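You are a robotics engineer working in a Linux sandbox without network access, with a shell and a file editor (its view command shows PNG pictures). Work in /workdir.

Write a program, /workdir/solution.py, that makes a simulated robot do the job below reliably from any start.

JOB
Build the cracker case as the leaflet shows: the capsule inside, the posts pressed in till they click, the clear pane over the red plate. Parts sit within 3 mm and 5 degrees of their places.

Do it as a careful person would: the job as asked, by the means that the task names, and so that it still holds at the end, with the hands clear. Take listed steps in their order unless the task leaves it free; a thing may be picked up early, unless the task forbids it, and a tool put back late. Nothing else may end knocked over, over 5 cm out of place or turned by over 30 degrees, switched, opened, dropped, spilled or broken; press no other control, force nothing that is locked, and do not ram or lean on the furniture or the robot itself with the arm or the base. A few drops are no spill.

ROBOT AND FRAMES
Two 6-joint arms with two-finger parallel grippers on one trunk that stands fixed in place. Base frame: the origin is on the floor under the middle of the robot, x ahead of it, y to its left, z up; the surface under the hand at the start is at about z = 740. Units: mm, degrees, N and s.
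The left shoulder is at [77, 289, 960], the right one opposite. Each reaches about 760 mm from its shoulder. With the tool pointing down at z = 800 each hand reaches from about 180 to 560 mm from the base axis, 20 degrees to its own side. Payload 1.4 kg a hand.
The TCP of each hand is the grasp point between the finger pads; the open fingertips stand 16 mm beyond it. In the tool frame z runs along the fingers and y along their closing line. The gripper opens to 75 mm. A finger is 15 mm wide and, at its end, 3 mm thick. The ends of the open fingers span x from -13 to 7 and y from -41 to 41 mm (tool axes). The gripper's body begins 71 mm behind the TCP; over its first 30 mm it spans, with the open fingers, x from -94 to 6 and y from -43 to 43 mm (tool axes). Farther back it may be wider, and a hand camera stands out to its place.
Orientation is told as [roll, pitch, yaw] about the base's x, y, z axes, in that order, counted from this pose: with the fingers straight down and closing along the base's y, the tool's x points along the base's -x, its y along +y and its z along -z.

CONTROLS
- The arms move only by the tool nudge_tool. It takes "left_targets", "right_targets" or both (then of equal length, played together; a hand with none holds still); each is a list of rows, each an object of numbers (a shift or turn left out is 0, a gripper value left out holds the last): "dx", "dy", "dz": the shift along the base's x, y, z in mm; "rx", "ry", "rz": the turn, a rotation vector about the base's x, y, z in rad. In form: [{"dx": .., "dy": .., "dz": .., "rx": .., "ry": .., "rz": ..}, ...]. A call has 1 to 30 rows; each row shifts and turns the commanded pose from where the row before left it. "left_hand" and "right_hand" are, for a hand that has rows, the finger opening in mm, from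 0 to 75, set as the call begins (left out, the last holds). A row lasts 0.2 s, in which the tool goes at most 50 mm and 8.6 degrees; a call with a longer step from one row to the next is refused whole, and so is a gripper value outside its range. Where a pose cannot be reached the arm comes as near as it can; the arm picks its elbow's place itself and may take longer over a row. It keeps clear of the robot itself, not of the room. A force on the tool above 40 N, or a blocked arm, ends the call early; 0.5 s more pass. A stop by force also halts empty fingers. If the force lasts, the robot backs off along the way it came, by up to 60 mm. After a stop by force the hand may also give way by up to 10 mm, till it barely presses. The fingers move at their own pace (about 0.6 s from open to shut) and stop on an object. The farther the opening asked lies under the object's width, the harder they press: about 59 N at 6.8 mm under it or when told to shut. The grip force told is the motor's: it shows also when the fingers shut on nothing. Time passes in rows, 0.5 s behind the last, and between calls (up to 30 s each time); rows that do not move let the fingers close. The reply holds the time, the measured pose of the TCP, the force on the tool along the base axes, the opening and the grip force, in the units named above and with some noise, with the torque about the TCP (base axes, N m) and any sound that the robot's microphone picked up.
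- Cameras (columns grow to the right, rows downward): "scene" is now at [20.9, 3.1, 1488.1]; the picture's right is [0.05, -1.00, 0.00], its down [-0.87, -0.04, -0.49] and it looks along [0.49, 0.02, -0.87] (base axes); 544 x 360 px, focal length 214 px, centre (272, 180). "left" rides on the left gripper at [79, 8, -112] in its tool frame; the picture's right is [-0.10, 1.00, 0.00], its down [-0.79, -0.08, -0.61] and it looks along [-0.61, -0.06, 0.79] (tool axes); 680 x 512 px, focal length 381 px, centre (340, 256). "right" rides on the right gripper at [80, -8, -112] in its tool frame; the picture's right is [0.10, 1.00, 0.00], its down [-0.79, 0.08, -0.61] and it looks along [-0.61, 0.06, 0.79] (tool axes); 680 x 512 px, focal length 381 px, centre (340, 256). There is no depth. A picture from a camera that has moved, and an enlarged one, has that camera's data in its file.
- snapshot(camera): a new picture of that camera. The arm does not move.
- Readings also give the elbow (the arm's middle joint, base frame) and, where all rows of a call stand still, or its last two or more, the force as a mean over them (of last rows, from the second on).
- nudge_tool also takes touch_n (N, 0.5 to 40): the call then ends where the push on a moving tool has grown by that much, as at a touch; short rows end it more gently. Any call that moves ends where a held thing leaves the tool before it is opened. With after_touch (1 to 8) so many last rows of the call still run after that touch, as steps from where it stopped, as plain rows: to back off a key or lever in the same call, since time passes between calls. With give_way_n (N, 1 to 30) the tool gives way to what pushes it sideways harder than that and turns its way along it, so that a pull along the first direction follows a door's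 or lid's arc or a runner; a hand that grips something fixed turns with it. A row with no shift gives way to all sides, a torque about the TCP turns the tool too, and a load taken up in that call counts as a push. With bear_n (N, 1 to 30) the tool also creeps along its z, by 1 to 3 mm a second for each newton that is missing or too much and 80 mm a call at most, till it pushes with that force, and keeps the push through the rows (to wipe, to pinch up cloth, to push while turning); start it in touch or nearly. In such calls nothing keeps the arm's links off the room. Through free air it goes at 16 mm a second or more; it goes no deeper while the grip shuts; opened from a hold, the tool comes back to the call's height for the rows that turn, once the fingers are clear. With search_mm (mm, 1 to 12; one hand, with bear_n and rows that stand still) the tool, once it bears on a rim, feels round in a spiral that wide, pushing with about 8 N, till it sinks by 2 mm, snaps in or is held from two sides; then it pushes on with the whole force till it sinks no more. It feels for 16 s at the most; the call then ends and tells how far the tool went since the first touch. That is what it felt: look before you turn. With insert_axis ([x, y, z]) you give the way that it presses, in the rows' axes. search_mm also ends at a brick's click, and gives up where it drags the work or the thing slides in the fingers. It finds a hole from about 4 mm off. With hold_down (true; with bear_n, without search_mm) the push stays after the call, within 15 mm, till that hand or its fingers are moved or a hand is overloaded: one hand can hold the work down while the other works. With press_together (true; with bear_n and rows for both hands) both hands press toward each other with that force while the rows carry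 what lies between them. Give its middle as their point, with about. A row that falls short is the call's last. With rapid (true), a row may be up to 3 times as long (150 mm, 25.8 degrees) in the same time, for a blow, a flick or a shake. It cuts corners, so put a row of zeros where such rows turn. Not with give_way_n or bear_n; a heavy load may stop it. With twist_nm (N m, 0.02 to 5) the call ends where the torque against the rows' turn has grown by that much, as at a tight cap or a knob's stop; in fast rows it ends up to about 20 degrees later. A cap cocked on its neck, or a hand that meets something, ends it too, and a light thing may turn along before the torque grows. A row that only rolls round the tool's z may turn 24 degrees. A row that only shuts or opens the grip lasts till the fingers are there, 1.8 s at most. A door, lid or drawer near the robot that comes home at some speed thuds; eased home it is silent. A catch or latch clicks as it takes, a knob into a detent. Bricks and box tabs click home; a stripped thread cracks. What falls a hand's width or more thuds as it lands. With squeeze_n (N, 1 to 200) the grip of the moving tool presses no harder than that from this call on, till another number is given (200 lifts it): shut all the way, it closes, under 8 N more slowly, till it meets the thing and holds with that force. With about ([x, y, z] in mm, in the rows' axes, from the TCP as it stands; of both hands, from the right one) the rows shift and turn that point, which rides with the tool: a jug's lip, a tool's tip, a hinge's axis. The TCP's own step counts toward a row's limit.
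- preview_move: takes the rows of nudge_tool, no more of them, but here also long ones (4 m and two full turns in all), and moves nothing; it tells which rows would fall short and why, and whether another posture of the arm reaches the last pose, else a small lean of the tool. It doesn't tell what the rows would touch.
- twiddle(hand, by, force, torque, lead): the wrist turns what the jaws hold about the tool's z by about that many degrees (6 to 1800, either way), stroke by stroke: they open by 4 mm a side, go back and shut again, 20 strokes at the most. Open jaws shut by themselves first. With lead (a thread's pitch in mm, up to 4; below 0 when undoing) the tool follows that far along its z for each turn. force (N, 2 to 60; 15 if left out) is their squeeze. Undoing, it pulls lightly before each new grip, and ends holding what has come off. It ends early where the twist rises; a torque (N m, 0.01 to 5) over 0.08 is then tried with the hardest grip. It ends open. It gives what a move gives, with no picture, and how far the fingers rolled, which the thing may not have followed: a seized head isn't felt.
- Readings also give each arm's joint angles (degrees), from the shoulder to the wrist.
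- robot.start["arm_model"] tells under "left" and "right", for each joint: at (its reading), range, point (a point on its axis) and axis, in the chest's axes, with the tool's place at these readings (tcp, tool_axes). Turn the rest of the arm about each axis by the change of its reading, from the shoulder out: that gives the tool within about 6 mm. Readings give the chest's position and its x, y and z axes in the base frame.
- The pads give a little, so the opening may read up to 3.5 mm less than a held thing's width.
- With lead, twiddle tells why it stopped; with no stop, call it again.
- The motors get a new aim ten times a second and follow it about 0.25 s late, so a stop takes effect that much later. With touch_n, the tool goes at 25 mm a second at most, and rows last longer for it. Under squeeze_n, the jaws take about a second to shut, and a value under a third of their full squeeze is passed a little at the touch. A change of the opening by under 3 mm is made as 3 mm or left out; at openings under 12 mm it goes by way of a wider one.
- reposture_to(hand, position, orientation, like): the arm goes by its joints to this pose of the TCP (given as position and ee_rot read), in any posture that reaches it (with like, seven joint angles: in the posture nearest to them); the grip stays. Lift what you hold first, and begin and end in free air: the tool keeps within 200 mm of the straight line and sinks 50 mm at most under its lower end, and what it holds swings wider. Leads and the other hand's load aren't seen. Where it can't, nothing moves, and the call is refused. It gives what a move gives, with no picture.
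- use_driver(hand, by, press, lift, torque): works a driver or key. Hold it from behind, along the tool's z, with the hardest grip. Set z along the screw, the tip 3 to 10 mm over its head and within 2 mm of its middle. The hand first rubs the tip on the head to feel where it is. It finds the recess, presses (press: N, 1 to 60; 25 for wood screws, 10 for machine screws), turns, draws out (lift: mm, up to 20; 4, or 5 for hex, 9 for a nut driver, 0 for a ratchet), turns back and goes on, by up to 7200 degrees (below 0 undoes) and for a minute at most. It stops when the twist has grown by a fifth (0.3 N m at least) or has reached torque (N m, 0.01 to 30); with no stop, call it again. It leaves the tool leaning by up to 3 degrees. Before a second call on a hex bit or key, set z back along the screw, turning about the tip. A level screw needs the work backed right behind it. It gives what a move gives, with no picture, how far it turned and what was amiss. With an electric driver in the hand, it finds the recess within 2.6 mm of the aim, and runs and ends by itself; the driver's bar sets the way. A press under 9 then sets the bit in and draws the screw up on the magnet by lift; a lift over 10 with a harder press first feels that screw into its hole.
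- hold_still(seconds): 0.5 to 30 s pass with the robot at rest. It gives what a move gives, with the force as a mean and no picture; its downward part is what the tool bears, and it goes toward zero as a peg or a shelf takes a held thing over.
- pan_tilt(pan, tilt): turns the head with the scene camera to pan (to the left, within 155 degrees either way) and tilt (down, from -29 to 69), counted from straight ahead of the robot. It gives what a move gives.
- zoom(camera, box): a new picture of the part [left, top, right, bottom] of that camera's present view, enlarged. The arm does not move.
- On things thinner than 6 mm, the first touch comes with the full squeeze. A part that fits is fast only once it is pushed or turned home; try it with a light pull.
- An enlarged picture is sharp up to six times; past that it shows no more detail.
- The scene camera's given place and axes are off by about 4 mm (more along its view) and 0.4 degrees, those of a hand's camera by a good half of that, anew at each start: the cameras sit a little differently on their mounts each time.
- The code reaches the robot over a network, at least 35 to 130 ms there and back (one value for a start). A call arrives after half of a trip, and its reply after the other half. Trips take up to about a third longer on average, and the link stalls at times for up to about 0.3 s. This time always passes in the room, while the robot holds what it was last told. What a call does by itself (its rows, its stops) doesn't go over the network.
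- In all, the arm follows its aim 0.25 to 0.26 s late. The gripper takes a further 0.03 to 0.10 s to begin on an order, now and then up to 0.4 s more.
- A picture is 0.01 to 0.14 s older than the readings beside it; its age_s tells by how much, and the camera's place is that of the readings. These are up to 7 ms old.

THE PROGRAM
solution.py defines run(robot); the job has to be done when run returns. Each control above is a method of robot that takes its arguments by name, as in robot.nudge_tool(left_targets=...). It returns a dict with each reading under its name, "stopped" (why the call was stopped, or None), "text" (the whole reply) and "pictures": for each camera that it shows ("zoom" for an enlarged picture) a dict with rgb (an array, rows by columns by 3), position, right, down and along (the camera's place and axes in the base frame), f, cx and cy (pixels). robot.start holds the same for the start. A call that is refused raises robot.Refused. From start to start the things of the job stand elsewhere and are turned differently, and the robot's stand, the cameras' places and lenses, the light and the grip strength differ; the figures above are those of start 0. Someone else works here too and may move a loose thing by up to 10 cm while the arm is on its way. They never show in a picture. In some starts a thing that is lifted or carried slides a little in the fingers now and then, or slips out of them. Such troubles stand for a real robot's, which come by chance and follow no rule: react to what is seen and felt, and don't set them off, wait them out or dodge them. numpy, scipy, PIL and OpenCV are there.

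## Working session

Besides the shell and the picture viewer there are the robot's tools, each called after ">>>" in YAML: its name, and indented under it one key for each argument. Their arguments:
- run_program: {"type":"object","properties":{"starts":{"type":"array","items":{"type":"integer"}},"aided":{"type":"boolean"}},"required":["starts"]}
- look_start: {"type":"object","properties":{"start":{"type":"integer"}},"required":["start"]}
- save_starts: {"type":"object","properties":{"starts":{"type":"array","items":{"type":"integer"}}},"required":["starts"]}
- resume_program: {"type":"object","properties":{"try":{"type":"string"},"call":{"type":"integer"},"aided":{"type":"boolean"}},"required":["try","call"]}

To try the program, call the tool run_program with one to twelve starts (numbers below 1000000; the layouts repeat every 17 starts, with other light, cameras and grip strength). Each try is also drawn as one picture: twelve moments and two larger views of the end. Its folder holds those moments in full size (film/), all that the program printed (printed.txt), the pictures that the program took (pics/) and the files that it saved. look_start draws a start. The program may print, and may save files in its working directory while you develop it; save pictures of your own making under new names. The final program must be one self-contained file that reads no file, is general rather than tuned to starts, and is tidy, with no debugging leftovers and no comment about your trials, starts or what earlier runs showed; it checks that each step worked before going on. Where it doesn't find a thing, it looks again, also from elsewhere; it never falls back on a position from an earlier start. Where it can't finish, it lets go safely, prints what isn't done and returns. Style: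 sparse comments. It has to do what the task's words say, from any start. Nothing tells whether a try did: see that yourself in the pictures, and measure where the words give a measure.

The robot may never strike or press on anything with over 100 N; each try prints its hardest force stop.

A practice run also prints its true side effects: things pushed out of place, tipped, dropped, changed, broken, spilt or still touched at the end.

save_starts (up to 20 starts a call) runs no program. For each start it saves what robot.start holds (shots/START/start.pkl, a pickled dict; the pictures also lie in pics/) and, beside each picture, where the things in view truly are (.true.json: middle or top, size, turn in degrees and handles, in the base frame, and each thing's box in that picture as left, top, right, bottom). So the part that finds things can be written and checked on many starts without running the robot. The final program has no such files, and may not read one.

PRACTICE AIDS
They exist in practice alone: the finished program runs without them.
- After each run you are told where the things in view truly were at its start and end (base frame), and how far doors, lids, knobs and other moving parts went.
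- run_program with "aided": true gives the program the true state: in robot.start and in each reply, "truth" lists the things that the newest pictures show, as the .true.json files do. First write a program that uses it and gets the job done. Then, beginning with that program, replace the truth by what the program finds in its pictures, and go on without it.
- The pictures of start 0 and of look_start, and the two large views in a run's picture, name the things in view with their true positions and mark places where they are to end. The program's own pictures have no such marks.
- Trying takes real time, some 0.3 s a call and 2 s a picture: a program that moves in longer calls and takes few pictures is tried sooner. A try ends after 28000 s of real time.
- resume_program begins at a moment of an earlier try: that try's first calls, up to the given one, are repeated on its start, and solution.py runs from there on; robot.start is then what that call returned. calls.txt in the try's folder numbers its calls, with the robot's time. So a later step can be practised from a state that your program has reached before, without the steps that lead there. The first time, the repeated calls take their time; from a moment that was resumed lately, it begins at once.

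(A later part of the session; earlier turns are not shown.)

```bash
cd /workdir && cat src/a_*.py src/b_*.py
```

```text
"""Builds the cracker case: capsule, posts, panes, top frame, lid.

Models of the parts are fitted to the edges in the pictures of all three cameras. The fits place the
parts, and they teach each arm how far it truly is from its readings. Lengths in mm, angles in degrees.
"""
import functools
import itertools

import cv2
import numpy as np
from scipy.linalg import block_diag
from scipy.spatial import ConvexHull
from scipy.spatial.distance import cdist
from scipy.spatial.transform import Rotation

TABLE = 740.0
PLINTH_HEIGHT = 24.0
SOCKET = 70.0
POST_HEIGHT = 130.0
TENON = 14.0
PANE = 128.0
SKIRT = 11.5
PLUG = 7.0
DOWN = np.diag([-1.0, 1.0, -1.0, 1.0])


class Failed(Exception):
    """A step did not work."""


class Stopped(Failed):
    """The robot ended a move early."""


# ---------------------------------------------------------------- poses

def shift(x=0.0, y=0.0, z=0.0):
    T = np.zeros(np.broadcast(x, y, z).shape + (4, 4)) + np.eye(4)
    T[..., 0, 3], T[..., 1, 3], T[..., 2, 3] = x, y, z
    return T


def turn(axis, degrees):
    i, j = {'x': (1, 2), 'y': (2, 0), 'z': (0, 1)}[axis]
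    T = np.zeros(np.shape(degrees) + (4, 4)) + np.eye(4)
    T[..., i, i] = T[..., j, j] = np.cos(np.radians(degrees))
    T[..., j, i] = np.sin(np.radians(degrees))
    T[..., i, j] = -T[..., j, i]
    return T


def flat(x, y, z, yaw):
    return shift(x, y, z) @ turn('z', yaw)


def raised(pose, height):
    return shift(z=height) @ pose


def pointing(yaw, tilt=0.0):
    """The tool pointing down, its fingers swung forward by tilt, then turned by yaw."""
    return turn('z', yaw) @ turn('y', -tilt) @ DOWN


def yaw_of(T):
    return float(np.degrees(np.arctan2(T[1, 0], T[0, 0])))


def lean_of(T):
    return float(np.degrees(np.arccos(np.clip(T[2, 2], -1, 1))))


def wrap(angle, period=360.0):
    return (angle + period / 2) % period - period / 2


def inv(T):
    return np.linalg.inv(T)


def apply(T, points):
    points = np.asarray(points, float)
    if T.ndim == 2:
        return points @ T[:3, :3].T + T[:3, 3]
    return points @ np.swapaxes(T[..., :3, :3], -1, -2) + T[..., None, :3, 3]


def exp6(d):
    T = shift(*d[:3])
    T[:3, :3] = Rotation.from_rotvec(d[3:], degrees=True).as_matrix()
    return T


def log6(T):
    return np.r_[T[:3, 3], Rotation.from_matrix(T[:3, :3]).as_rotvec(degrees=True)]


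def apart(A, B):
    d = log6(inv(A) @ B)
    return np.linalg.norm(d[:3]), np.linalg.norm(d[3:])


def between(A, B, count):
    """Poses on the straight way from A to B, B being the last."""
    d = log6(inv(A) @ B)
    return np.array([A @ exp6(d * (k + 1) / count) for k in range(count)])


def grid(*axes):
    return [a.ravel().astype(float) for a in np.meshgrid(*axes, indexing='ij')]


# ---------------------------------------------------------------- shapes

# Shades against the table's: logarithms of brightness, of red over green and of blue over green.
COLOURS = dict(wood=(0, 0, 0), plinth=(-0.04, 0.11, 0), hole=(-0.55, 0.03, 0.1), red=(-0.09, 0.8, 0.16),
               blue=(-0.1, -0.5, 0.57), orange=(0.06, 0.3, -0.33), white=(0.22, -0.16, 0.21),
               metal=(-0.1, -0.03, 0.05), holder=(-0.07, 0, -0.05), black=(-0.27, -0.12, 0.23),
               glass=(0.05, -0.1, 0.1), robot=(-0.3, -0.15, 0.25))
SPREADS = dict(wood=(0.16, 0.055, 0.1), plinth=(0.2, 0.06, 0.1), red=(0.35, 0.33, 0.3), blue=(0.4, 0.27, 0.25),
               orange=(0.25, 0.15, 0.27), white=(0.2, 0.085, 0.11))
PAINT = {name: i for i, name in enumerate(COLOURS)}


class Shape:
    """Convex solids, each given as (corners, paint) or (corners, paint, paint of the top).

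    bounds are boxes that hold the solids. marks are (points, paint, weight): where that paint shows,
    or with a weight below zero, where it doesn't.
    """

    def __init__(self, solids, bounds=None, marks=()):
        self.marks = marks
        self.bounds = np.array([(c.min(0), c.max(0)) for c in bounds or [solid[0] for solid in solids]])
        planes, paints, owner, edges = [], [], [], []
        for k, (corners, paint, *top) in enumerate(solids):
            hull = ConvexHull(corners).equations
            hull = hull[np.unique(np.round(hull, 3) + 0.0, axis=0, return_index=True)[1]]
            on = (np.abs(corners @ hull[:, :3].T + hull[:, 3]) < 0.01).astype(int)
            edges += [corners[pair] for pair in np.argwhere(np.triu(on @ on.T >= 2, 1))]
            planes += list(hull)
            paints += [PAINT[top[0] if top and plane[2] > 0.9 else paint] for plane in hull]
            owner += [k] * len(hull)
        self.planes, self.paints, self.owner, self.edges = map(np.array, (planes, paints, owner, edges))
        self.starts = np.flatnonzero(np.diff(self.owner, prepend=-1))
        self.corners = np.vstack([solid[0] for solid in solids])
        self.middle = (self.corners.min(0) + self.corners.max(0)) / 2
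        self.radius = np.linalg.norm(self.corners - self.middle, axis=1).max()

    def hit(self, origin, rays):
        """Depth of the first hit of each ray, and the plane that it hits."""
        slope = rays @ self.planes[:, :3].T
        slope[np.abs(slope) < 1e-9] = 1e-9
        t = -(self.planes[:, :3] @ origin + self.planes[:, 3]) / slope
        entering = np.where(slope < 0, t, -np.inf)
        near = np.maximum.reduceat(entering, self.starts, axis=1)
        far = np.minimum.reduceat(np.where(slope > 0, t, np.inf), self.starts, axis=1)
        near[(near > far) | (near < 20)] = np.inf
        first = near.argmin(1)
        return near.min(1), np.where(self.owner == first[:, None], entering, -np.inf).argmax(1)


def box(x, y, z):
    spans = [s if isinstance(s, tuple) else (-s, s) for s in (x, y, z)]
    return np.array(list(itertools.product(*spans)), float)


def drum(radius, z, sides=32):
    a = np.arange(sides) * 2 * np.pi / sides
    return np.array([(radius * np.cos(t), radius * np.sin(t), h) for t in a for h in z])


def around(corners, count=4):
    return [apply(turn('z', k * 360 / count), corners) for k in range(count)]


def ring(inner, outer, z, count=24):
    c, s = np.cos(np.pi / count), np.sin(np.pi / count)
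    return around(np.array([(r * c, r * s * k, h) for r in (inner, outer) for k in (-1, 1) for h in z]), count)


def square(half, z, count=4):
    return np.vstack(around(np.c_[np.full(count, half), np.linspace(-half, half, count, False), np.full(count, z)]))


def spots(x, y, z):
    return np.array(grid(x, y, z)).T


def painted(solids, *paints):
    return [(corners, *paints) for corners in solids]


@functools.cache
def hand_shape(opening, side):
    """Fingers, slide, barrel, wrist and camera of a gripper, in its tool frame."""
    solids = []
    for s in (-1, 1):
        def cut(z, back, thick):
            return [(x, s * (opening / 2 + y), z) for x in (back, 7) for y in (0, thick)]
        solids += [np.array(cut(16, -9, 3) + cut(-14, -37, 8)), np.array(cut(-14, -37, 8) + cut(-48, -70, 28))]
    wide = max(52.0, opening / 2 + 28)
    solids += [box((-94, 8), wide, (-88, -48)), drum(31, (-150, -88), 8) - (44, 0, 0),
               box((-15, 85), (8 * side - 6, 8 * side + 6), (-130, -116)),
               box((70, 102), (8 * side - 14, 8 * side + 14), (-137, -105))]
    return Shape(painted(solids, 'robot'))


UPPER_ARM = Shape([(box(45, 45, (0, 300)), 'robot')])
FOREARM = Shape([(box((-30, 280), 45, (15, 105)), 'robot')])

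# The plinth's frame lies on its top face, with the red plate toward -y; a post's at its shoulder;
# a pane's in the middle of its lower edge; the others' in the middle of their undersides.
PLINTH = Shape([(box(90, 90, (-PLINTH_HEIGHT, 0)), 'plinth'), (box(52, (-92, -78), (-PLINTH_HEIGHT + 1, 0.3)), 'red')]
               + painted(around(box(6.6, 6.6, (-1, 0.05)) + (SOCKET, SOCKET, 0)), 'hole')
               + painted(ring(21.2, 25.2, (3, 7)), 'white'),
               [box(90, (-92, 90), (-PLINTH_HEIGHT, 0)), box(22, 22, (0, 7))],
               [(np.vstack([square(83, 0, 5), square(45, 0, 2)]), 'plinth', 1), (square(100, 0, 5), 'plinth', -1),
                (drum(23.2, [7], 12), 'white', 0.7), (drum(32, [7], 12), 'white', -0.7),
                (spots(range(-40, 41, 20), -85, 0), 'red', 0.7), (spots(range(-40, 41, 20), -70, 0), 'red', -0.7)])
POST = Shape(painted(around(box((2, 10), (2, 10), (0, POST_HEIGHT))) + [box(5, 5, (0, POST_HEIGHT))], 'metal', 'white')
             + [(np.vstack([box(6, 6, (2 - TENON, 0)), square(4, -TENON, 1)]), 'black')],
             [box(10, 10, (0, POST_HEIGHT)), box(6, 6, (-TENON, 0))],
             [(square(5, POST_HEIGHT, 1), 'white', 1), (square(17, POST_HEIGHT, 2), 'white', -1)])
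BLUE_PANE = Shape([(box(PANE / 2, 1.5, (0, PANE)), 'blue')], None,
                  [(spots((-57, -20, 20, 57), 0, (95, 120)), 'blue', 1), (spots((-73, 73), 0, (120, 138)), 'blue', -0.7)])
CLEAR_PANE = Shape(painted([box(58, 1.7, (z, z + 6)) for z in (6, 116)] + [box((x, x + 6), 1.7, (6, 122)) for x in (-58, 52)], 'metal')
                   + [(box(PANE / 2, 1.5, (0, PANE)), 'glass')], [box(PANE / 2, 1.5, (0, PANE))],
                   [(spots((-50, -20, 20, 50), 0, 120), 'white', 1), (spots((-50, -20, 20, 50), 0, 120), 'blue', -1)])
CAPSULE = Shape([(drum(20, (0, 23)), 'white'), (drum(20.5, (23, 32)), 'orange')], [box(19, 19, (0, 32))],
                [(drum(17, [32], 8), 'orange', 1), (drum(31, [32], 8), 'orange', -1)])
FRAME = Shape(painted(around(box((50, 86), 86, (SKIRT, 20))) + around(box((83, 86), 86, (0, SKIRT))), 'blue'),
              around(box((50, 86), 86, (0, 20))),
              [(np.vstack([square(57, 20), square(80, 20)]), 'blue', 1), (np.vstack([square(36, 20), square(100, 20)]), 'blue', -1)])
LID = Shape([(box(59, 59, (PLUG, 11)), 'red'), (np.vstack([box(48.5, 48.5, (2, PLUG)), square(46.5, 0, 1)]), 'red'),
             (np.vstack([drum(11, [11], 24), drum(13, [33], 24), drum(10, [37], 24)]), 'black')],
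            [box(59, 59, (0, 11)), box(10, 10, (11, 37))], [(square(53, 11), 'red', 1), (square(68, 11), 'red', -1)])
POST_SLOTS = (-78, -26, 26, 78)
POST_HOLDER = Shape([(box(105, 28, (0, 22)), 'holder')] + [(box(6.6, 6.6, (21, 22.05)) + (x, 0, 0), 'hole') for x in POST_SLOTS],
                    [box(105, 28, (0, 22))])
PANE_SLOTS = (-67.5, -22.5, 22.5, 67.5)
PANE_HOLDER = Shape(painted([box(60, 90, (0, 10))] + [box(50, (y + a, y + b), (10, 34)) for y in PANE_SLOTS
                                                     for a, b in ((-10, -2), (2, 10))], 'holder'),
                    [box(60, 90, (0, 10)), box(50, 77.5, (10, 34))])


# ---------------------------------------------------------------- fitting models to pictures

FEATURES = np.array([[1 / 3, 1, 0], [1 / 3, -1, -1], [1 / 3, 0, 1]], np.float32) * np.float32([0.5, 1, 1])
SHADES = np.array(list(COLOURS.values()))


class Node:
    """A pose relative to a parent, with its uncertainty along and about its own axes."""

    def __init__(self, T, sigma=0.0, parent=None, shape=None, name=''):
        self.parent, self.shape, self.name = parent, shape, name
        self.put(T, sigma)

    def put(self, T, sigma):
        self.T = T.copy()
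        sigma = np.ravel(sigma).astype(float)
        self.cov = np.diag(np.repeat(sigma, 6 // len(sigma)) ** 2 + 1e-8)

    def loosen(self, sigma, frame=np.eye(4)):
        """Adds uncertainty along and about the axes of a frame that is given in the node's own."""
        sigma, R = np.ravel(sigma).astype(float), frame[:3, :3]
        root = np.block([[R, np.radians(np.cross(frame[:3, 3], R.T).T)], [0 * R, R]]) * np.repeat(sigma, 6 // len(sigma))
        self.cov = self.cov + root @ root.T

    def attach(self, parent, sigma):
        pose = self.pose
        self.parent = parent
        self.put(inv(parent.pose) @ pose if parent else pose, sigma)

    @property
    def pose(self):
        return self.parent.pose @ self.T if self.parent else self.T

    @property
    def at(self):
        return self.pose[:3, 3]

    def chain(self):
        return [self] + (self.parent.chain() if self.parent else [])


class View:
    """A picture and the node of the camera that took it."""

    def __init__(self, picture, camera):
        self.rgb, self.camera, self.f = np.ascontiguousarray(picture['rgb'][:, :, :3]), camera, float(picture['f'])
        self.centre = np.array([picture['cx'], picture['cy']]) - 0.5
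        self.size = np.array(self.rgb.shape[1::-1])

    def smooth(self):
        return cv2.GaussianBlur(self.rgb.astype(np.float32), (0, 0), 0.7)

    def shades(self):
        return np.log(self.smooth + 20) @ FEATURES

    def project(self, points):
        p = apply(inv(self.camera.pose), points)
        return p[..., :2] / np.maximum(p[..., 2:], 1.0) * self.f + self.centre

    def inside(self, pixels, margin=0):
        return ((pixels > margin) & (pixels < self.size - 1 - margin)).all(-1)

    def rays(self, pixels):
        d = (np.asarray(pixels, float) - self.centre) / self.f
        return np.concatenate([d, np.ones_like(d[..., :1])], -1) @ self.camera.pose[:3, :3].T

    def on_plane(self, pixels, z):
        rays = self.rays(pixels)
        return self.camera.at + rays * (z - self.camera.at[2]) / rays[..., 2:]

    def cast(self, pixels, bodies):
        """Depth, paint and normal of what the model shows at these pixels."""
        rays, origin = self.rays(pixels), self.camera.at
        depth, paint, normal = np.full(len(rays), np.inf), np.zeros(len(rays), int), np.zeros((len(rays), 3))
        unit = rays / np.linalg.norm(rays, axis=1, keepdims=True)
        for body in bodies:
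            T, shape = body.pose, body.shape
            to_middle = apply(T, shape.middle) - origin
            near = np.flatnonzero(to_middle @ to_middle - (unit @ to_middle) ** 2 < shape.radius ** 2)
            if len(near):
                t, plane = shape.hit(apply(inv(T), origin), rays[near] @ T[:3, :3])
                closer = t < depth[near]
                near, plane = near[closer], plane[closer]
                depth[near], paint[near] = t[closer], shape.paints[plane]
                normal[near] = shape.planes[plane, :3] @ T[:3, :3].T
        return depth, paint, normal


class Edges:
    """Points along the edges of one body that a view should show."""

    def __init__(self, view, body, scene, spacing=7.0):
        self.view, self.body = view, body
        T, edges = body.pose, body.shape.edges
        to_camera = inv(view.camera.pose) @ T
        ends = apply(to_camera, edges)
        length = np.linalg.norm(np.diff(view.project(apply(T, edges)), axis=1)[:, 0], axis=1)
        count = np.where((ends[..., 2].max(1) > 25) & (length > 2), np.clip(length // spacing, 1, 120), 0).astype(int)
        edge = np.repeat(np.arange(len(edges)), count)
        along = (np.arange(len(edge)) - np.repeat(np.cumsum(count) - count, count) + 0.5) / count[edge]
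        direction = edges[edge, 1] - edges[edge, 0]
        points = edges[edge, 0] + direction * along[:, None]
        depth = apply(to_camera, points)[:, 2]
        pixels = view.project(apply(T, points))
        keep = view.inside(pixels, 4) & (depth > 25)
        edge, direction, points, depth, pixels = (a[keep] for a in (edge, direction, points, depth, pixels))
        tangent = view.project(apply(T, points + direction * 0.01)) - pixels
        normal = tangent[:, ::-1] * (1, -1) / (np.linalg.norm(tangent, axis=1, keepdims=True) + 1e-12)
        rays = np.vstack([pixels + normal * k for k in (-0.05, 0.05, -1.8, 1.8)])
        d, paint, facing = (a.reshape(4, len(pixels), *a.shape[1:]) for a in view.cast(rays, scene))
        touches = np.abs(d[:2] - depth) < 1.0
        same = touches.all(0) & (paint[0] == paint[1]) & ((facing[0] * facing[1]).sum(1) > 0.9)
        keep = touches.any(0) & (d[:2].min(0) > depth - 1.0) & ~same & (paint != PAINT['robot']).all(0)
        self.points, self.normal, self.pixels, self.depth, edge = (a[keep] for a in (points, normal, pixels, depth, edge))
        step = (SHADES[paint[1]] - SHADES[paint[0]])[keep]
        size = np.linalg.norm(step, axis=1)
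        self.known = (size > 0.3) & ((paint[0] == paint[2]) & (paint[1] == paint[3]))[keep]
        self.step = step / np.maximum(size, 0.3)[:, None]
        self.full = np.where(self.known, np.clip(0.4 * size, 0.12, 0.3), 0.09)
        self.trust = np.where(self.known, 1.0, 0.4) / np.sqrt(np.maximum(np.bincount(edge)[edge] / 3, 1))

    def __len__(self):
        return len(self.points)

    def response(self, change):
        """How well changes of shade across the points (points, ..., 3) match the expected ones; 1 is good."""
        shape = (-1,) + (1,) * (change.ndim - 2)
        signed = (change * self.step.reshape(shape + (3,))).sum(-1)
        plain = np.sqrt((change * change).sum(-1))
        return np.where(self.known.reshape(shape), signed, plain) / self.full.reshape(shape)

    def search(self, reach):
        """Finds up to four edges in the picture within reach of each point."""
        s = np.arange(-reach - 4, reach + 5, dtype=float)
        n = self.normal[:, None]
        grid = self.pixels[:, None] + n * s[:, None]
        profile = np.mean([cv2.remap(self.view.smooth, (grid + k * n[..., ::-1] * (1, -1)).astype(np.float32), None,
                                     cv2.INTER_LINEAR, borderMode=cv2.BORDER_REPLICATE) for k in (-2, -1, 0, 1, 2)], 0)
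        shade = np.log(profile + 20) @ FEATURES
        r = self.response(shade[:, 2:] - shade[:, :-2]) * 1.6
        peak = np.where((r[:, 3:-3] >= r[:, 2:-4]) & (r[:, 3:-3] > r[:, 4:-2]), r[:, 3:-3], 0)
        best = np.argsort(-peak, axis=1)[:, :4]
        rows = np.arange(len(peak))[:, None]
        strength = peak[rows, best]
        self.strength = np.clip(strength - 0.3, 0, 1) * np.sqrt(np.maximum(strength, 0) / (strength[:, :1] + 1e-6))
        slope = np.linalg.norm(profile[:, 2:] - profile[:, :-2], axis=2)
        best = best + 3
        best += np.argmax([slope[rows, best + k] for k in (-1, 0, 1)], 0) - 1
        a, b, c = (slope[rows, best + k] for k in (-1, 0, 1))
        self.offset = s[1:-1][best] + np.clip((a - c) / np.minimum(2 * (a - 2 * b + c), -1e-6), -0.6, 0.6)

    def misfit(self):
        now = self.view.project(apply(self.body.pose, self.points))
        return self.offset - ((now - self.pixels) * self.normal).sum(1)[:, None]

    def slack(self):
        return np.hypot(0.45, 0.12 * self.view.f / self.depth)

    def matched(self):
        near = np.abs(self.misfit()) < 2.5 * self.slack()[:, None]
        return np.minimum(2 * (self.strength * near).max(1), 1)

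    def jacobian(self, nodes):
        """Pixels (points, 2) that the points move for each freedom of the nodes."""
        camera, world = self.view.camera.pose, apply(self.body.pose, self.points)
        p = apply(inv(camera), world)
        g = (camera[:3, :2].T - (p[:, :2] / p[:, 2:])[..., None] * camera[:3, 2]) * (self.view.f / p[:, 2])[:, None, None]
        J = np.zeros((len(p), 2, 6 * len(nodes)))
        moves, sees = self.body.chain(), self.view.camera.chain()
        for k, node in enumerate(nodes):
            sign = (node in moves) - (node in sees)
            if sign:
                T = node.pose
                J[..., 6 * k:6 * k + 3] = sign * g @ T[:3, :3]
                J[..., 6 * k + 3:6 * k + 6] = sign * np.radians(np.cross((world - T[:3, 3])[:, None], g) @ T[:3, :3])
        return J


def visible_edges(views, bodies, scene, spacing=7.0):
    return [e for e in (Edges(v, b, scene, spacing) for v in views for b in bodies) if len(e)]


def scatter(views, bodies, scene, node, rng):
    """The step of a node, within its uncertainty, that brings the bodies' edges onto those of the pictures."""
    groups = visible_edges(views, bodies, scene, 14.0)
    if not groups:
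        return np.zeros(6)
    root = np.linalg.cholesky(node.cov)
    slopes = [(e.jacobian([node]) @ root).astype(np.float32) for e in groups]
    motion = np.vstack(slopes).reshape(-1, 6)
    metric = motion.T @ motion / len(motion)
    total = sum(e.trust.sum() for e in groups)
    tries = np.vstack([np.zeros(6), rng.normal(size=(900, 6)) * 1.3])
    widest = np.clip(np.sqrt(np.trace(metric)) / 3, 2, 9)
    for blur in np.geomspace(widest, 1.2, 5):
        images = {view: cv2.GaussianBlur(view.shades, (0, 0), blur) for view in views}
        score = -0.003 * total * (tries ** 2).sum(1)
        for e, J in zip(groups, slopes):
            at = e.pixels[:, None].astype(np.float32) + (J @ tries.T.astype(np.float32)).transpose(0, 2, 1)
            across = (e.normal[:, None] * blur * 1.2).astype(np.float32)
            change = np.subtract(*(cv2.remap(images[e.view], at + k * across, None, cv2.INTER_LINEAR,
                                             borderMode=cv2.BORDER_REPLICATE) for k in (1, -1)))
            r = np.clip(e.response(change) * 0.6, -0.5, 1)
            score += (e.trust * np.where(e.known, 1, 0.6 / blur ** 0.5)) @ r
        leaders = []
        for i in np.argsort(-score)[:200]:
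            if len(leaders) < 8 and all((tries[i] - o) @ metric @ (tries[i] - o) > (0.5 * blur) ** 2 for o in leaders):
                leaders.append(tries[i])
        spread = np.linalg.cholesky(np.linalg.inv(metric / (0.45 * blur) ** 2 + np.eye(6) * 2))
        tries = np.vstack([leaders, np.repeat(leaders, 50, 0) + rng.normal(size=(50 * len(leaders), 6)) @ spread.T])
    return root @ tries[0]


def fit(views, bodies, scene, nodes, rough=(), reach=7):
    """Moves the nodes till the bodies' edges lie on those of the views, and narrows their uncertainty.

    rough lists (views, bodies, node) for nodes that have to be searched for first. Returns, for each
    body, the share of its edges that were found and how much edge there was to find.
    """
    priors = [node.T.copy() for node in nodes]
    belief = np.zeros((6 * len(nodes),) * 2)
    for k, node in enumerate(nodes):
        belief[6 * k:6 * k + 6, 6 * k:6 * k + 6] = np.linalg.inv(node.cov)
    rng = np.random.default_rng(0)
    for some, guides, node in rough:
        node.T = node.T @ exp6(scatter(some, guides, scene, node, rng))
    groups, H = [], belief
    for widths in ((reach / 2, reach / 3, reach / 4), (reach / 4, reach / 7, 0, 0, 0)):
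        groups = visible_edges(views, bodies, scene)
        for e in groups:
            e.search(int(max(4, 2.2 * widths[0])))
            e.slopes = np.einsum('ni,nij->nj', e.normal, e.jacobian(nodes))
        for width in widths:
            H = belief.copy()
            pull = -belief @ np.concatenate([log6(inv(T) @ node.T) for T, node in zip(priors, nodes)])
            for e in groups:
                r, sigma = e.misfit(), np.hypot(e.slack(), width)[:, None]
                w = e.strength * np.exp(-0.5 * (r / (1.3 * sigma)) ** 2)
                w *= e.trust[:, None] / (w.sum(1, keepdims=True) + 0.15) / sigma ** 2
                H += e.slopes.T @ (e.slopes * w.sum(1)[:, None])
                pull += e.slopes.T @ (w * r).sum(1)
            for node, step in zip(nodes, np.linalg.solve(H, pull).reshape(-1, 6)):
                node.T = node.T @ exp6(step)
    cov = np.linalg.inv(H)
    for k, node in enumerate(nodes):
        node.cov = cov[6 * k:6 * k + 6, 6 * k:6 * k + 6]
    return Match(groups, nodes, cov)


class Match:
    """The outcome of a fit."""

    def __init__(self, groups, nodes, cov):
        self.groups, self.nodes, self.cov = groups, nodes, cov
        self.found = [e.matched() for e in groups]

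    def tally(self, body=None, camera=None):
        pairs = [(e.trust, found) for e, found in zip(self.groups, self.found)
                 if (body is None or body in e.body.chain()) and camera in (None, e.view.camera)]
        return sum(t @ f for t, f in pairs), sum(t.sum() for t, _ in pairs)

    def share(self, body=None, camera=None):
        found, total = self.tally(body, camera)
        return found / (total + 1.0)

    def weakest(self, body):
        """The share of a body's edges that were found, in the level direction in which it is least."""
        ways = np.array([(1, 0), (0.7, 0.7), (0, 1), (-0.7, 0.7)]).T
        k, found, total = 6 * self.nodes.index(body), 0.0, 0.0
        for e, matched in zip(self.groups, self.found):
            if body in e.body.chain():
                weight = (e.slopes[:, k:k + 2] @ ways * (e.depth / e.view.f)[:, None]) ** 2 * e.trust[:, None]
                found, total = found + matched @ weight, total + weight.sum(0)
        return float(np.min((found + 0.25) / (total + 0.5)))
```

```bash
cd /workdir && cat src/c_*.py src/d_*.py
```

```text
# ---------------------------------------------------------------- the arms

# Joints: swing, shoulder, elbow, wrist pitch, wrist roll, spin.
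RANGE = np.array([(-120, 120), (-60, 116), (22, 172), (-87, 87), (-86, 86), (-117, 117)], float)
STRAIGHT = 13.76  # the elbow's angle at which the arm is longest
AXES = (2, 1, 1, 1, 0, 2)
TOOL = DOWN @ shift(44, 0, 166.3)
STIFFNESS = np.array([1.4, 1.4, 1.4, 0.175, 0.175, 0.175])  # N m a degree
FRICTION = np.array([0.2, 0.6, 0.4, 0.3, 0.25, 0.3])  # degrees of lag
ROW_KEYS = ('dx', 'dy', 'dz', 'rx', 'ry', 'rz')


def links(side, q):
    """The frames after each of the six joints, and the tool's."""
    q = np.moveaxis(np.asarray(q, float), -1, 0)
    steps = (shift(60, 300 * side, 960) @ turn('z', q[0]), shift(20) @ turn('y', q[1]),
             shift(z=264) @ turn('y', q[2] - 90), shift(245, 0, 60) @ turn('y', q[3] - 90),
             shift(z=-74) @ turn('x', q[4]), turn('z', q[5]), TOOL)
    return list(itertools.accumulate(steps, np.matmul))


def joints(side, T):
    """Joint angles for tool poses; out of reach, the elbow's falls below its range."""
    W = T @ inv(TOOL)
    x, y, z = W[..., 0, 3] - 60, W[..., 1, 3] - 300 * side, W[..., 2, 3] - 960
    swing = np.arctan2(y, x)
    c, s = np.cos(swing)[..., None], np.sin(swing)[..., None]
    out, across = c * W[..., 0, :3] + s * W[..., 1, :3], c * W[..., 1, :3] - s * W[..., 0, :3]
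    pitch = np.arctan2(out[..., 2], W[..., 2, 2])
    r, z = np.hypot(x, y) - 20 + 74 * np.sin(pitch), z + 74 * np.cos(pitch)
    upper, fore = 264.0, np.hypot(245, 60)
    cosine = (r * r + z * z - upper ** 2 - fore ** 2) / (2 * upper * fore)
    wanted = np.arccos(np.clip(cosine, -1, 1)) - np.maximum(cosine - 1, 0)
    bend, kink = np.maximum(wanted, np.radians(RANGE[2, 0] - STRAIGHT)), np.radians(STRAIGHT)
    shoulder = np.arctan2(r, z) - np.arctan2(fore * np.sin(bend), upper + fore * np.cos(bend))
    return np.degrees(np.stack([swing, shoulder, wanted + kink, pitch + np.pi - shoulder - bend - kink,
                                -np.arcsin(np.clip(across[..., 2], -1, 1)),
                                np.arctan2(across[..., 0], across[..., 1])], -1))


def leeway(q):
    return np.minimum(q - RANGE[:, 0], RANGE[:, 1] - q).min(-1)


def moments(frames, point, force):
    """The torque about each joint (N m) of a force (N) at a point."""
    return np.array([F[:3, a] @ np.cross(point - F[:3, 3], force) for F, a in zip(frames, AXES)]) / 1000


def posture(side, q):
    """The tool's motion for a degree of each joint, in its own axes, and the joints' load by the arm's weight."""
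    frames = links(side, q)
    tool = frames[6]
    J = np.array([np.r_[np.radians(np.cross(F[:3, a], tool[:3, 3] - F[:3, 3])) @ tool[:3, :3], F[:3, a] @ tool[:3, :3]]
                  for F, a in zip(frames, AXES)]).T
    load = sum(moments(frames, point, (0, 0, -weight)) * (np.arange(6) < carriers) for point, weight, carriers in
               ((frames[2][:3, 3], 12, 2), (frames[3][:3, 3], 10, 3), (apply(tool, (-35, 0, -100)), 9, 6)))
    return J, load


def camera_pose(picture):
    T = shift(*picture['position'])
    T[:3, :3] = Rotation.from_matrix(np.array([picture[k] for k in ('right', 'down', 'along')]).T).as_matrix()
    return T


class Calibration:
    """How far the tool truly is from its reading: a Gaussian process over the joints' errors."""

    OFFSET = np.array([1.2, 1.2, 1.2, 1.5, 1.2, 1.2])
    SAG = np.array([0, 0.15, 0.25, 0.8, 0.8, 0.8])
    DRIFT = 0.3
    PLAY = np.array([0.15, 0.05, 0.05, 0.1, 0.1, 0.1])
    FIXED = np.array([1.5, 1.5, 2.0, 0.3, 0.3, 0.3])
    NOISE = np.array([0.4, 0.4, 0.4, 0.1, 0.1, 0.1])

    def __init__(self, side):
        self.side, self.samples, self.errors, self.noises = side, [], [], []

    def kernel(self, A, B):
        (qa, Ja, la), (qb, Jb, lb) = (map(np.array, zip(*samples)) for samples in (A, B))
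        near = np.exp(-0.5 * ((qa[:, None] - qb) ** 2).sum(-1) / 30 ** 2)[..., None]
        shared = self.OFFSET ** 2 + self.SAG ** 2 * la[:, None] * lb + self.DRIFT ** 2 * near
        K = np.einsum('aij,abj,bkj->aibk', Ja, shared, Jb) + np.diag(self.FIXED ** 2)[None, :, None]
        return K.reshape(6 * len(A), 6 * len(B))

    def jitter(self, J):
        return J * self.PLAY ** 2 @ J.T + np.diag(self.NOISE ** 2)

    def add(self, q, error, cov):
        J, load = posture(self.side, q)
        self.samples = self.samples[-59:] + [(q, J, load)]
        self.errors = self.errors[-59:] + [error]
        self.noises = self.noises[-59:] + [cov + self.jitter(J)]
        self.inverse = np.linalg.inv(self.kernel(self.samples, self.samples) + block_diag(*self.noises))

    def predict(self, q):
        sample = [(q, *posture(self.side, q))]
        error, cov = np.zeros(6), self.kernel(sample, sample) + self.jitter(sample[0][1])
        if self.samples:
            k = self.kernel(sample, self.samples)
            gain = k @ self.inverse
            error, cov = gain @ np.concatenate(self.errors), cov - gain @ k.T
        return error, cov


class Arm:
    """One arm: its reading, the pose that it was told (aim), and where its hand truly is."""

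    def __init__(self, name, robot):
        self.name, self.side, self.robot = name, 1 if name == 'left' else -1, robot
        self.calibration = Calibration(self.side)
        self.hand, self.held = Node(np.eye(4), name=name + ' hand'), None
        self.jaws = Node(np.eye(4), (0, 1.3, 0, 0.35, 0, 0.35), self.hand, name=name + ' jaws')
        self.anchor, self.rest = np.zeros(6), np.zeros(6)
        self.bias, self.snapped = np.zeros(6), False
        self.take(robot.start)
        self.aim, self.opening = self.read.copy(), self.width
        self.camera = Node(inv(self.read) @ camera_pose(robot.start['pictures'][name]), 0, self.hand)

    def take(self, reply):
        read = shift(*reply[self.name + '_position'])
        read[:3, :3] = Rotation.from_euler('xyz', reply[self.name + '_ee_rot'], degrees=True).as_matrix()
        self.reply, self.width = reply, float(reply[self.name + '_gripper_width'])
        self.force = np.array(reply[self.name + '_force'], float)
        self.hand.shape = hand_shape(round(self.width / 2) * 2, self.side)
        self.place(read @ DOWN)

    def place(self, read):
        self.read, self.q = read, joints(self.side, read)
        self.hand.T = read @ self.error(self.q)
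        self.hand.cov = 2 * self.calibration.predict(self.q)[1]

    def error(self, q):
        near = np.exp(-0.5 * ((q - self.anchor) ** 2).sum() / 20 ** 2)
        return exp6(self.calibration.predict(q)[0] + near * self.rest)

    def learn(self):
        """Takes the hand's pose, as a fit has left it, for the truth."""
        error = log6(inv(self.read) @ self.hand.T)
        self.calibration.add(self.q, error, self.hand.cov)
        self.anchor, self.rest = self.q, error - self.calibration.predict(self.q)[0]

    def reading_for(self, pose):
        """The joint readings at which the hand truly has this pose."""
        q = joints(self.side, pose)
        for _ in range(3):
            q = joints(self.side, pose @ inv(self.error(np.clip(q, *RANGE.T))))
        return q

    @property
    def load(self):
        """The held part's pose in the hand."""
        return self.jaws.T @ self.held.T

    @property
    def limbs(self):
        frames = links(self.side, joints(self.side, self.hand.pose))
        return [self.hand, Node(frames[1], shape=UPPER_ARM), Node(frames[2], shape=FOREARM)]

    @property
    def told(self):
        return joints(self.side, self.aim)

    @property
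    def lag(self):
        return np.abs(self.told - self.q - self.bias).max()

    def play(self, qs, opening=None, **options):
        """Tells the arm these joint angles, a row each."""
        if opening is not None:
            self.opening = options[self.name + '_hand'] = float(round(np.clip(opening, 0, 75), 1))
        poses = links(self.side, np.clip(qs, *RANGE.T))[6]
        rows, aim = [], self.aim
        for goal in poses:
            distance, angle = apart(aim, goal)
            for pose in between(aim, goal, int(max(distance / 45, angle / 8)) + 1):
                step = np.round(pose[:3, 3] - aim[:3, 3], 1)
                spin = np.round(Rotation.from_matrix(pose[:3, :3] @ aim[:3, :3].T).as_rotvec(), 3)
                aim = aim.copy()
                aim[:3, 3] += step
                aim[:3, :3] = Rotation.from_rotvec(spin).as_matrix() @ aim[:3, :3]
                rows.append((dict(zip(ROW_KEYS, map(float, np.r_[step, spin]))), aim))
        for k in range(0, len(rows), 30):
            batch, aims = zip(*rows[k:k + 30])
            self.take(self.robot.nudge_tool(**{self.name + '_targets': list(batch)}, **options))
            self.aim = aims[-1]
            self.snapped |= 'snap' in self.reply['text']
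            reason = self.reply['stopped']
            if reason:
                self.resync()
                raise Stopped('the %s arm was stopped: %s' % (self.name, reason))

    def resync(self):
        """Makes the aim known again after the robot has changed it by itself."""
        self.aim = self.read.copy()
        try:
            self.take(self.robot.reposture_to(hand=self.name, position=list(self.reply[self.name + '_position']),
                                              orientation=list(self.reply[self.name + '_ee_rot']),
                                              like=list(self.reply[self.name + '_joint angles'])))
        except self.robot.Refused:
            pass

    def sweep(self, path, pace=5.0, **options):
        """Follows a path of joint angles from the present aim, easing in and out."""
        path = np.vstack([self.told, path])
        length = np.r_[0, np.cumsum(np.abs(np.diff(path, axis=0) * (1, 1, 1, 0.8, 0.8, 0.7)).max(1) + 1e-6)]
        count = int(length[-1] / pace * 1.3) + 3
        t = np.arange(1, count + 1) / count
        s = length[-1] * (t - np.sin(2 * np.pi * t) / (4 * np.pi))
        self.play(np.array([np.interp(s, length, column) for column in path.T]).T, **options)
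        if self.lag > 1.8:
            say('RESYNC', self.name, self.told - self.q, self.bias)
            self.resync()

    def grip(self, opening, rows=4, **options):
        self.play([self.told] * rows, opening, **options)

    def lead(self, motion):
        """How far the aim has to lie beyond the joints for them to make this motion against their friction."""
        share = np.clip(np.abs(motion) / 0.3 - 0.25, 0, 1)
        now = np.clip(self.told - self.q - self.bias, -FRICTION, FRICTION)
        return self.bias + share * FRICTION * np.sign(motion) + (1 - share) * now

    def note_lag(self, motion, weight):
        """Learns the joints' sag from a move through free air."""
        if self.lag > 4.5:
            say('HELD UP', self.name, self.told - self.q, self.bias, self.force)
            self.resync()
            raise Stopped('the %s arm is held up' % self.name)
        self.bias += weight * (np.abs(motion) > 0.5) * np.clip(self.told - self.q - self.lead(motion), -0.8, 0.8)

    def push(self, q, point, force, torque=(0, 0, 0)):
        """The lead of the aim that makes the hand bear on a point with a force (N) and a torque (N m)."""
        frames = links(self.side, q)
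        return (moments(frames, point, force) + [F[:3, a] @ torque for F, a in zip(frames, AXES)]) / STIFFNESS

    def path_to(self, pose, step):
        goal = links(self.side, self.reading_for(pose))[6]
        distance, angle = apart(self.read, goal)
        return joints(self.side, between(self.read, goal, int(max(distance, angle * 4) / step) + 2))

    def line(self, pose, step=6.0, free=True, **options):
        """Moves the hand straight to a pose, in rows of that many mm."""
        path, start = self.path_to(pose, step), self.q
        self.play(path + self.lead(path[-1] - start), **options)
        if free:
            self.note_lag(path[-1] - start, 0.5)

    def settle(self, pose, near=2.5, tries=3):
        """Corrects the aim till the hand is that near a pose."""
        for _ in range(tries):
            distance, angle = apart(self.hand.pose, pose)
            if distance < near and angle < near * 0.6:
                break
            self.line(pose)

    def approach(self, pose):
        """Backs off and comes down to a pose, each joint always from the same side, so that friction and play repeat."""
        goal = self.reading_for(pose)
        down = goal - joints(self.side, raised(links(self.side, goal)[6], 10))
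        way = np.where(down > -0.2, 1, -1)
        back = goal - down - way * np.maximum(1.0 - down * way, 0)
        count = int(np.abs(back - self.q).max() / 2) + 2
        start = np.linspace(self.told, back + self.bias - FRICTION * way, count + 1)[1:]
        path = goal - down * np.array([1, 0.6, 0.25, 0, 0])[:, None] + self.lead(way)
        self.play(np.vstack([start, path]))
        self.note_lag(way, 0.7)


# ---------------------------------------------------------------- finding things on the table

class Chart:
    """A view of the whole table, as maps of its paints on level planes."""

    CELL = 3.0
    X, Y = np.arange(60, 960, CELL), np.arange(-640, 680, CELL)

    def __init__(self, view):
        self.view, self.maps = view, {}
        middle = view.project(spots(range(320, 660, 8), range(-300, 300, 8), TABLE))
        column, row = middle[view.inside(middle)].astype(int).T
        self.shades = view.shades - np.median(view.shades[row, column], axis=0)

    def level(self, image, z):
        pixels = self.view.project(spots(self.X, self.Y, z)).reshape(len(self.X), len(self.Y), 2)
        return cv2.remap(image, pixels.astype(np.float32), None, cv2.INTER_LINEAR)

    def map(self, paint, z):
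        if (paint, z) not in self.maps:
            off = (((self.shades - COLOURS[paint]) / SPREADS[paint]) ** 2).sum(-1)
            self.maps[paint, z] = self.level((1 / (1 + off ** 2)).astype(np.float32), z)
        return self.maps[paint, z]

    def marks(self, base, bodies, known):
        """The bodies' marks in the frame of base; if its pose is known, only those that show from here."""
        marks = []
        for body in bodies:
            for points, paint, weight in body.shape.marks:
                share = weight / len(points)
                if known:
                    depth, shown, _ = self.view.cast(self.view.project(apply(body.pose, points)), bodies)
                    points = points[(np.isfinite(depth) & (shown == PAINT[paint])) == (weight > 0)]
                marks.append((apply(inv(base.pose) @ body.pose, points), paint, share))
        return marks

    def search(self, base, bodies, known):
        """Up to four poses of base in which the marks of the bodies that go with it match, each with its score."""
        marks = self.marks(base, bodies, known)
        full = sum(weight * len(points) for points, _, weight in marks if weight > 0) + 1e-6
        pad, z = 45, base.at[2]
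        X, Y = self.X[pad:-pad], self.Y[pad:-pad]
        away = known * (np.hypot(X[:, None] - base.at[0], Y - base.at[1]) > 200)
        peaks = []
        for yaw in yaw_of(base.pose) + np.arange(0, 360, 5):
            score = np.zeros((len(X), len(Y)), np.float32)
            for points, paint, weight in marks:
                for x, y, height in apply(turn('z', yaw), points):
                    i, j = (pad + int(np.clip(round(v / self.CELL), -pad, pad)) for v in (x, y))
                    score += np.float32(weight / full) * self.map(paint, round(z + height))[i:i + len(X), j:j + len(Y)]
            score = cv2.blur(score, (2, 2)) - 9 * away - known * abs(wrap(yaw - yaw_of(base.pose))) / 900
            for _ in range(2):
                i, j = np.unravel_index(score.argmax(), score.shape)
                peaks.append((float(score[i, j]), flat(X[i] - self.CELL / 2, Y[j] - self.CELL / 2, z, yaw)))
                score[max(i - 8, 0):i + 9, max(j - 8, 0):j + 9] = -9
        best = []
        for score, pose in sorted(peaks, key=lambda peak: -peak[0]):
            if all(score > rival - 0.25 and not np.less(apart(pose, other), (25, 40)).all() for rival, other in best):
                best.append((score, pose))
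        return best[:4]

    def front_edge(self):
        """The x of the table's near edge."""
        middle = np.abs(self.Y + 100) < 220
        wood = np.median(self.map('wood', TABLE)[:, middle], axis=1)
        light = np.median(self.level(self.shades[..., 0].copy(), TABLE)[:, middle], axis=1)
        rows = np.flatnonzero((self.X > 150) & (self.X < 400))
        steps = [(light[i:i + 2].mean() - light[i - 2:i].mean()) * wood[i:i + 10].mean() for i in rows]
        return self.X[rows[np.argmax(steps)]]

    def papers(self):
        """Boxes (pose, half sizes) round the leaflets that stand at the back and the card that lies flat."""
        white = cv2.morphologyEx((self.map('white', TABLE) > 0.3).astype(np.uint8), cv2.MORPH_OPEN, np.ones((3, 3)))
        white = cv2.morphologyEx(white, cv2.MORPH_CLOSE, np.ones((5, 5)))
        white = cv2.morphologyEx(white, cv2.MORPH_OPEN, np.ones((5, 5)))
        count, labels = cv2.connectedComponents(white)
        boxes = []
        for k in range(1, count):
            i, j = np.nonzero(labels == k)
            x, y = self.X[i], self.Y[j]
            if len(i) < 1200 or np.median(x) < 250:
                continue
            if np.median(x) < 620:
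                boxes.append((shift((x.min() + x.max()) / 2, (y.min() + y.max()) / 2, TABLE), (np.ptp(x) / 2, np.ptp(y) / 2, 2)))
                continue
            feet = np.array([(x[j == c].min(), self.Y[c]) for c in np.unique(j)])
            before = self.map('wood', TABLE)[[i[j == c].min() - 6 for c in np.unique(j)], np.unique(j)]
            if np.mean(before > 0.4) < 0.5:
                continue
            yaw = max(range(-20, 21), key=lambda a: np.histogram(feet @ turn('z', a)[:2, 0], np.arange(300, 1100, 6))[0].max())
            along, across = (feet @ turn('z', yaw)[:2, :2]).T
            counts, bins = np.histogram(along, np.arange(300, 1100, 6))
            foot = bins[counts.argmax()]
            across = across[np.abs(along - foot) < 60]
            pose = turn('z', yaw) @ shift(foot, (across.min() + across.max()) / 2, TABLE) @ turn('y', 8) @ shift(100)
            boxes.append((pose, (100, np.ptp(across) / 2 + 10, 280)))
        return boxes
```

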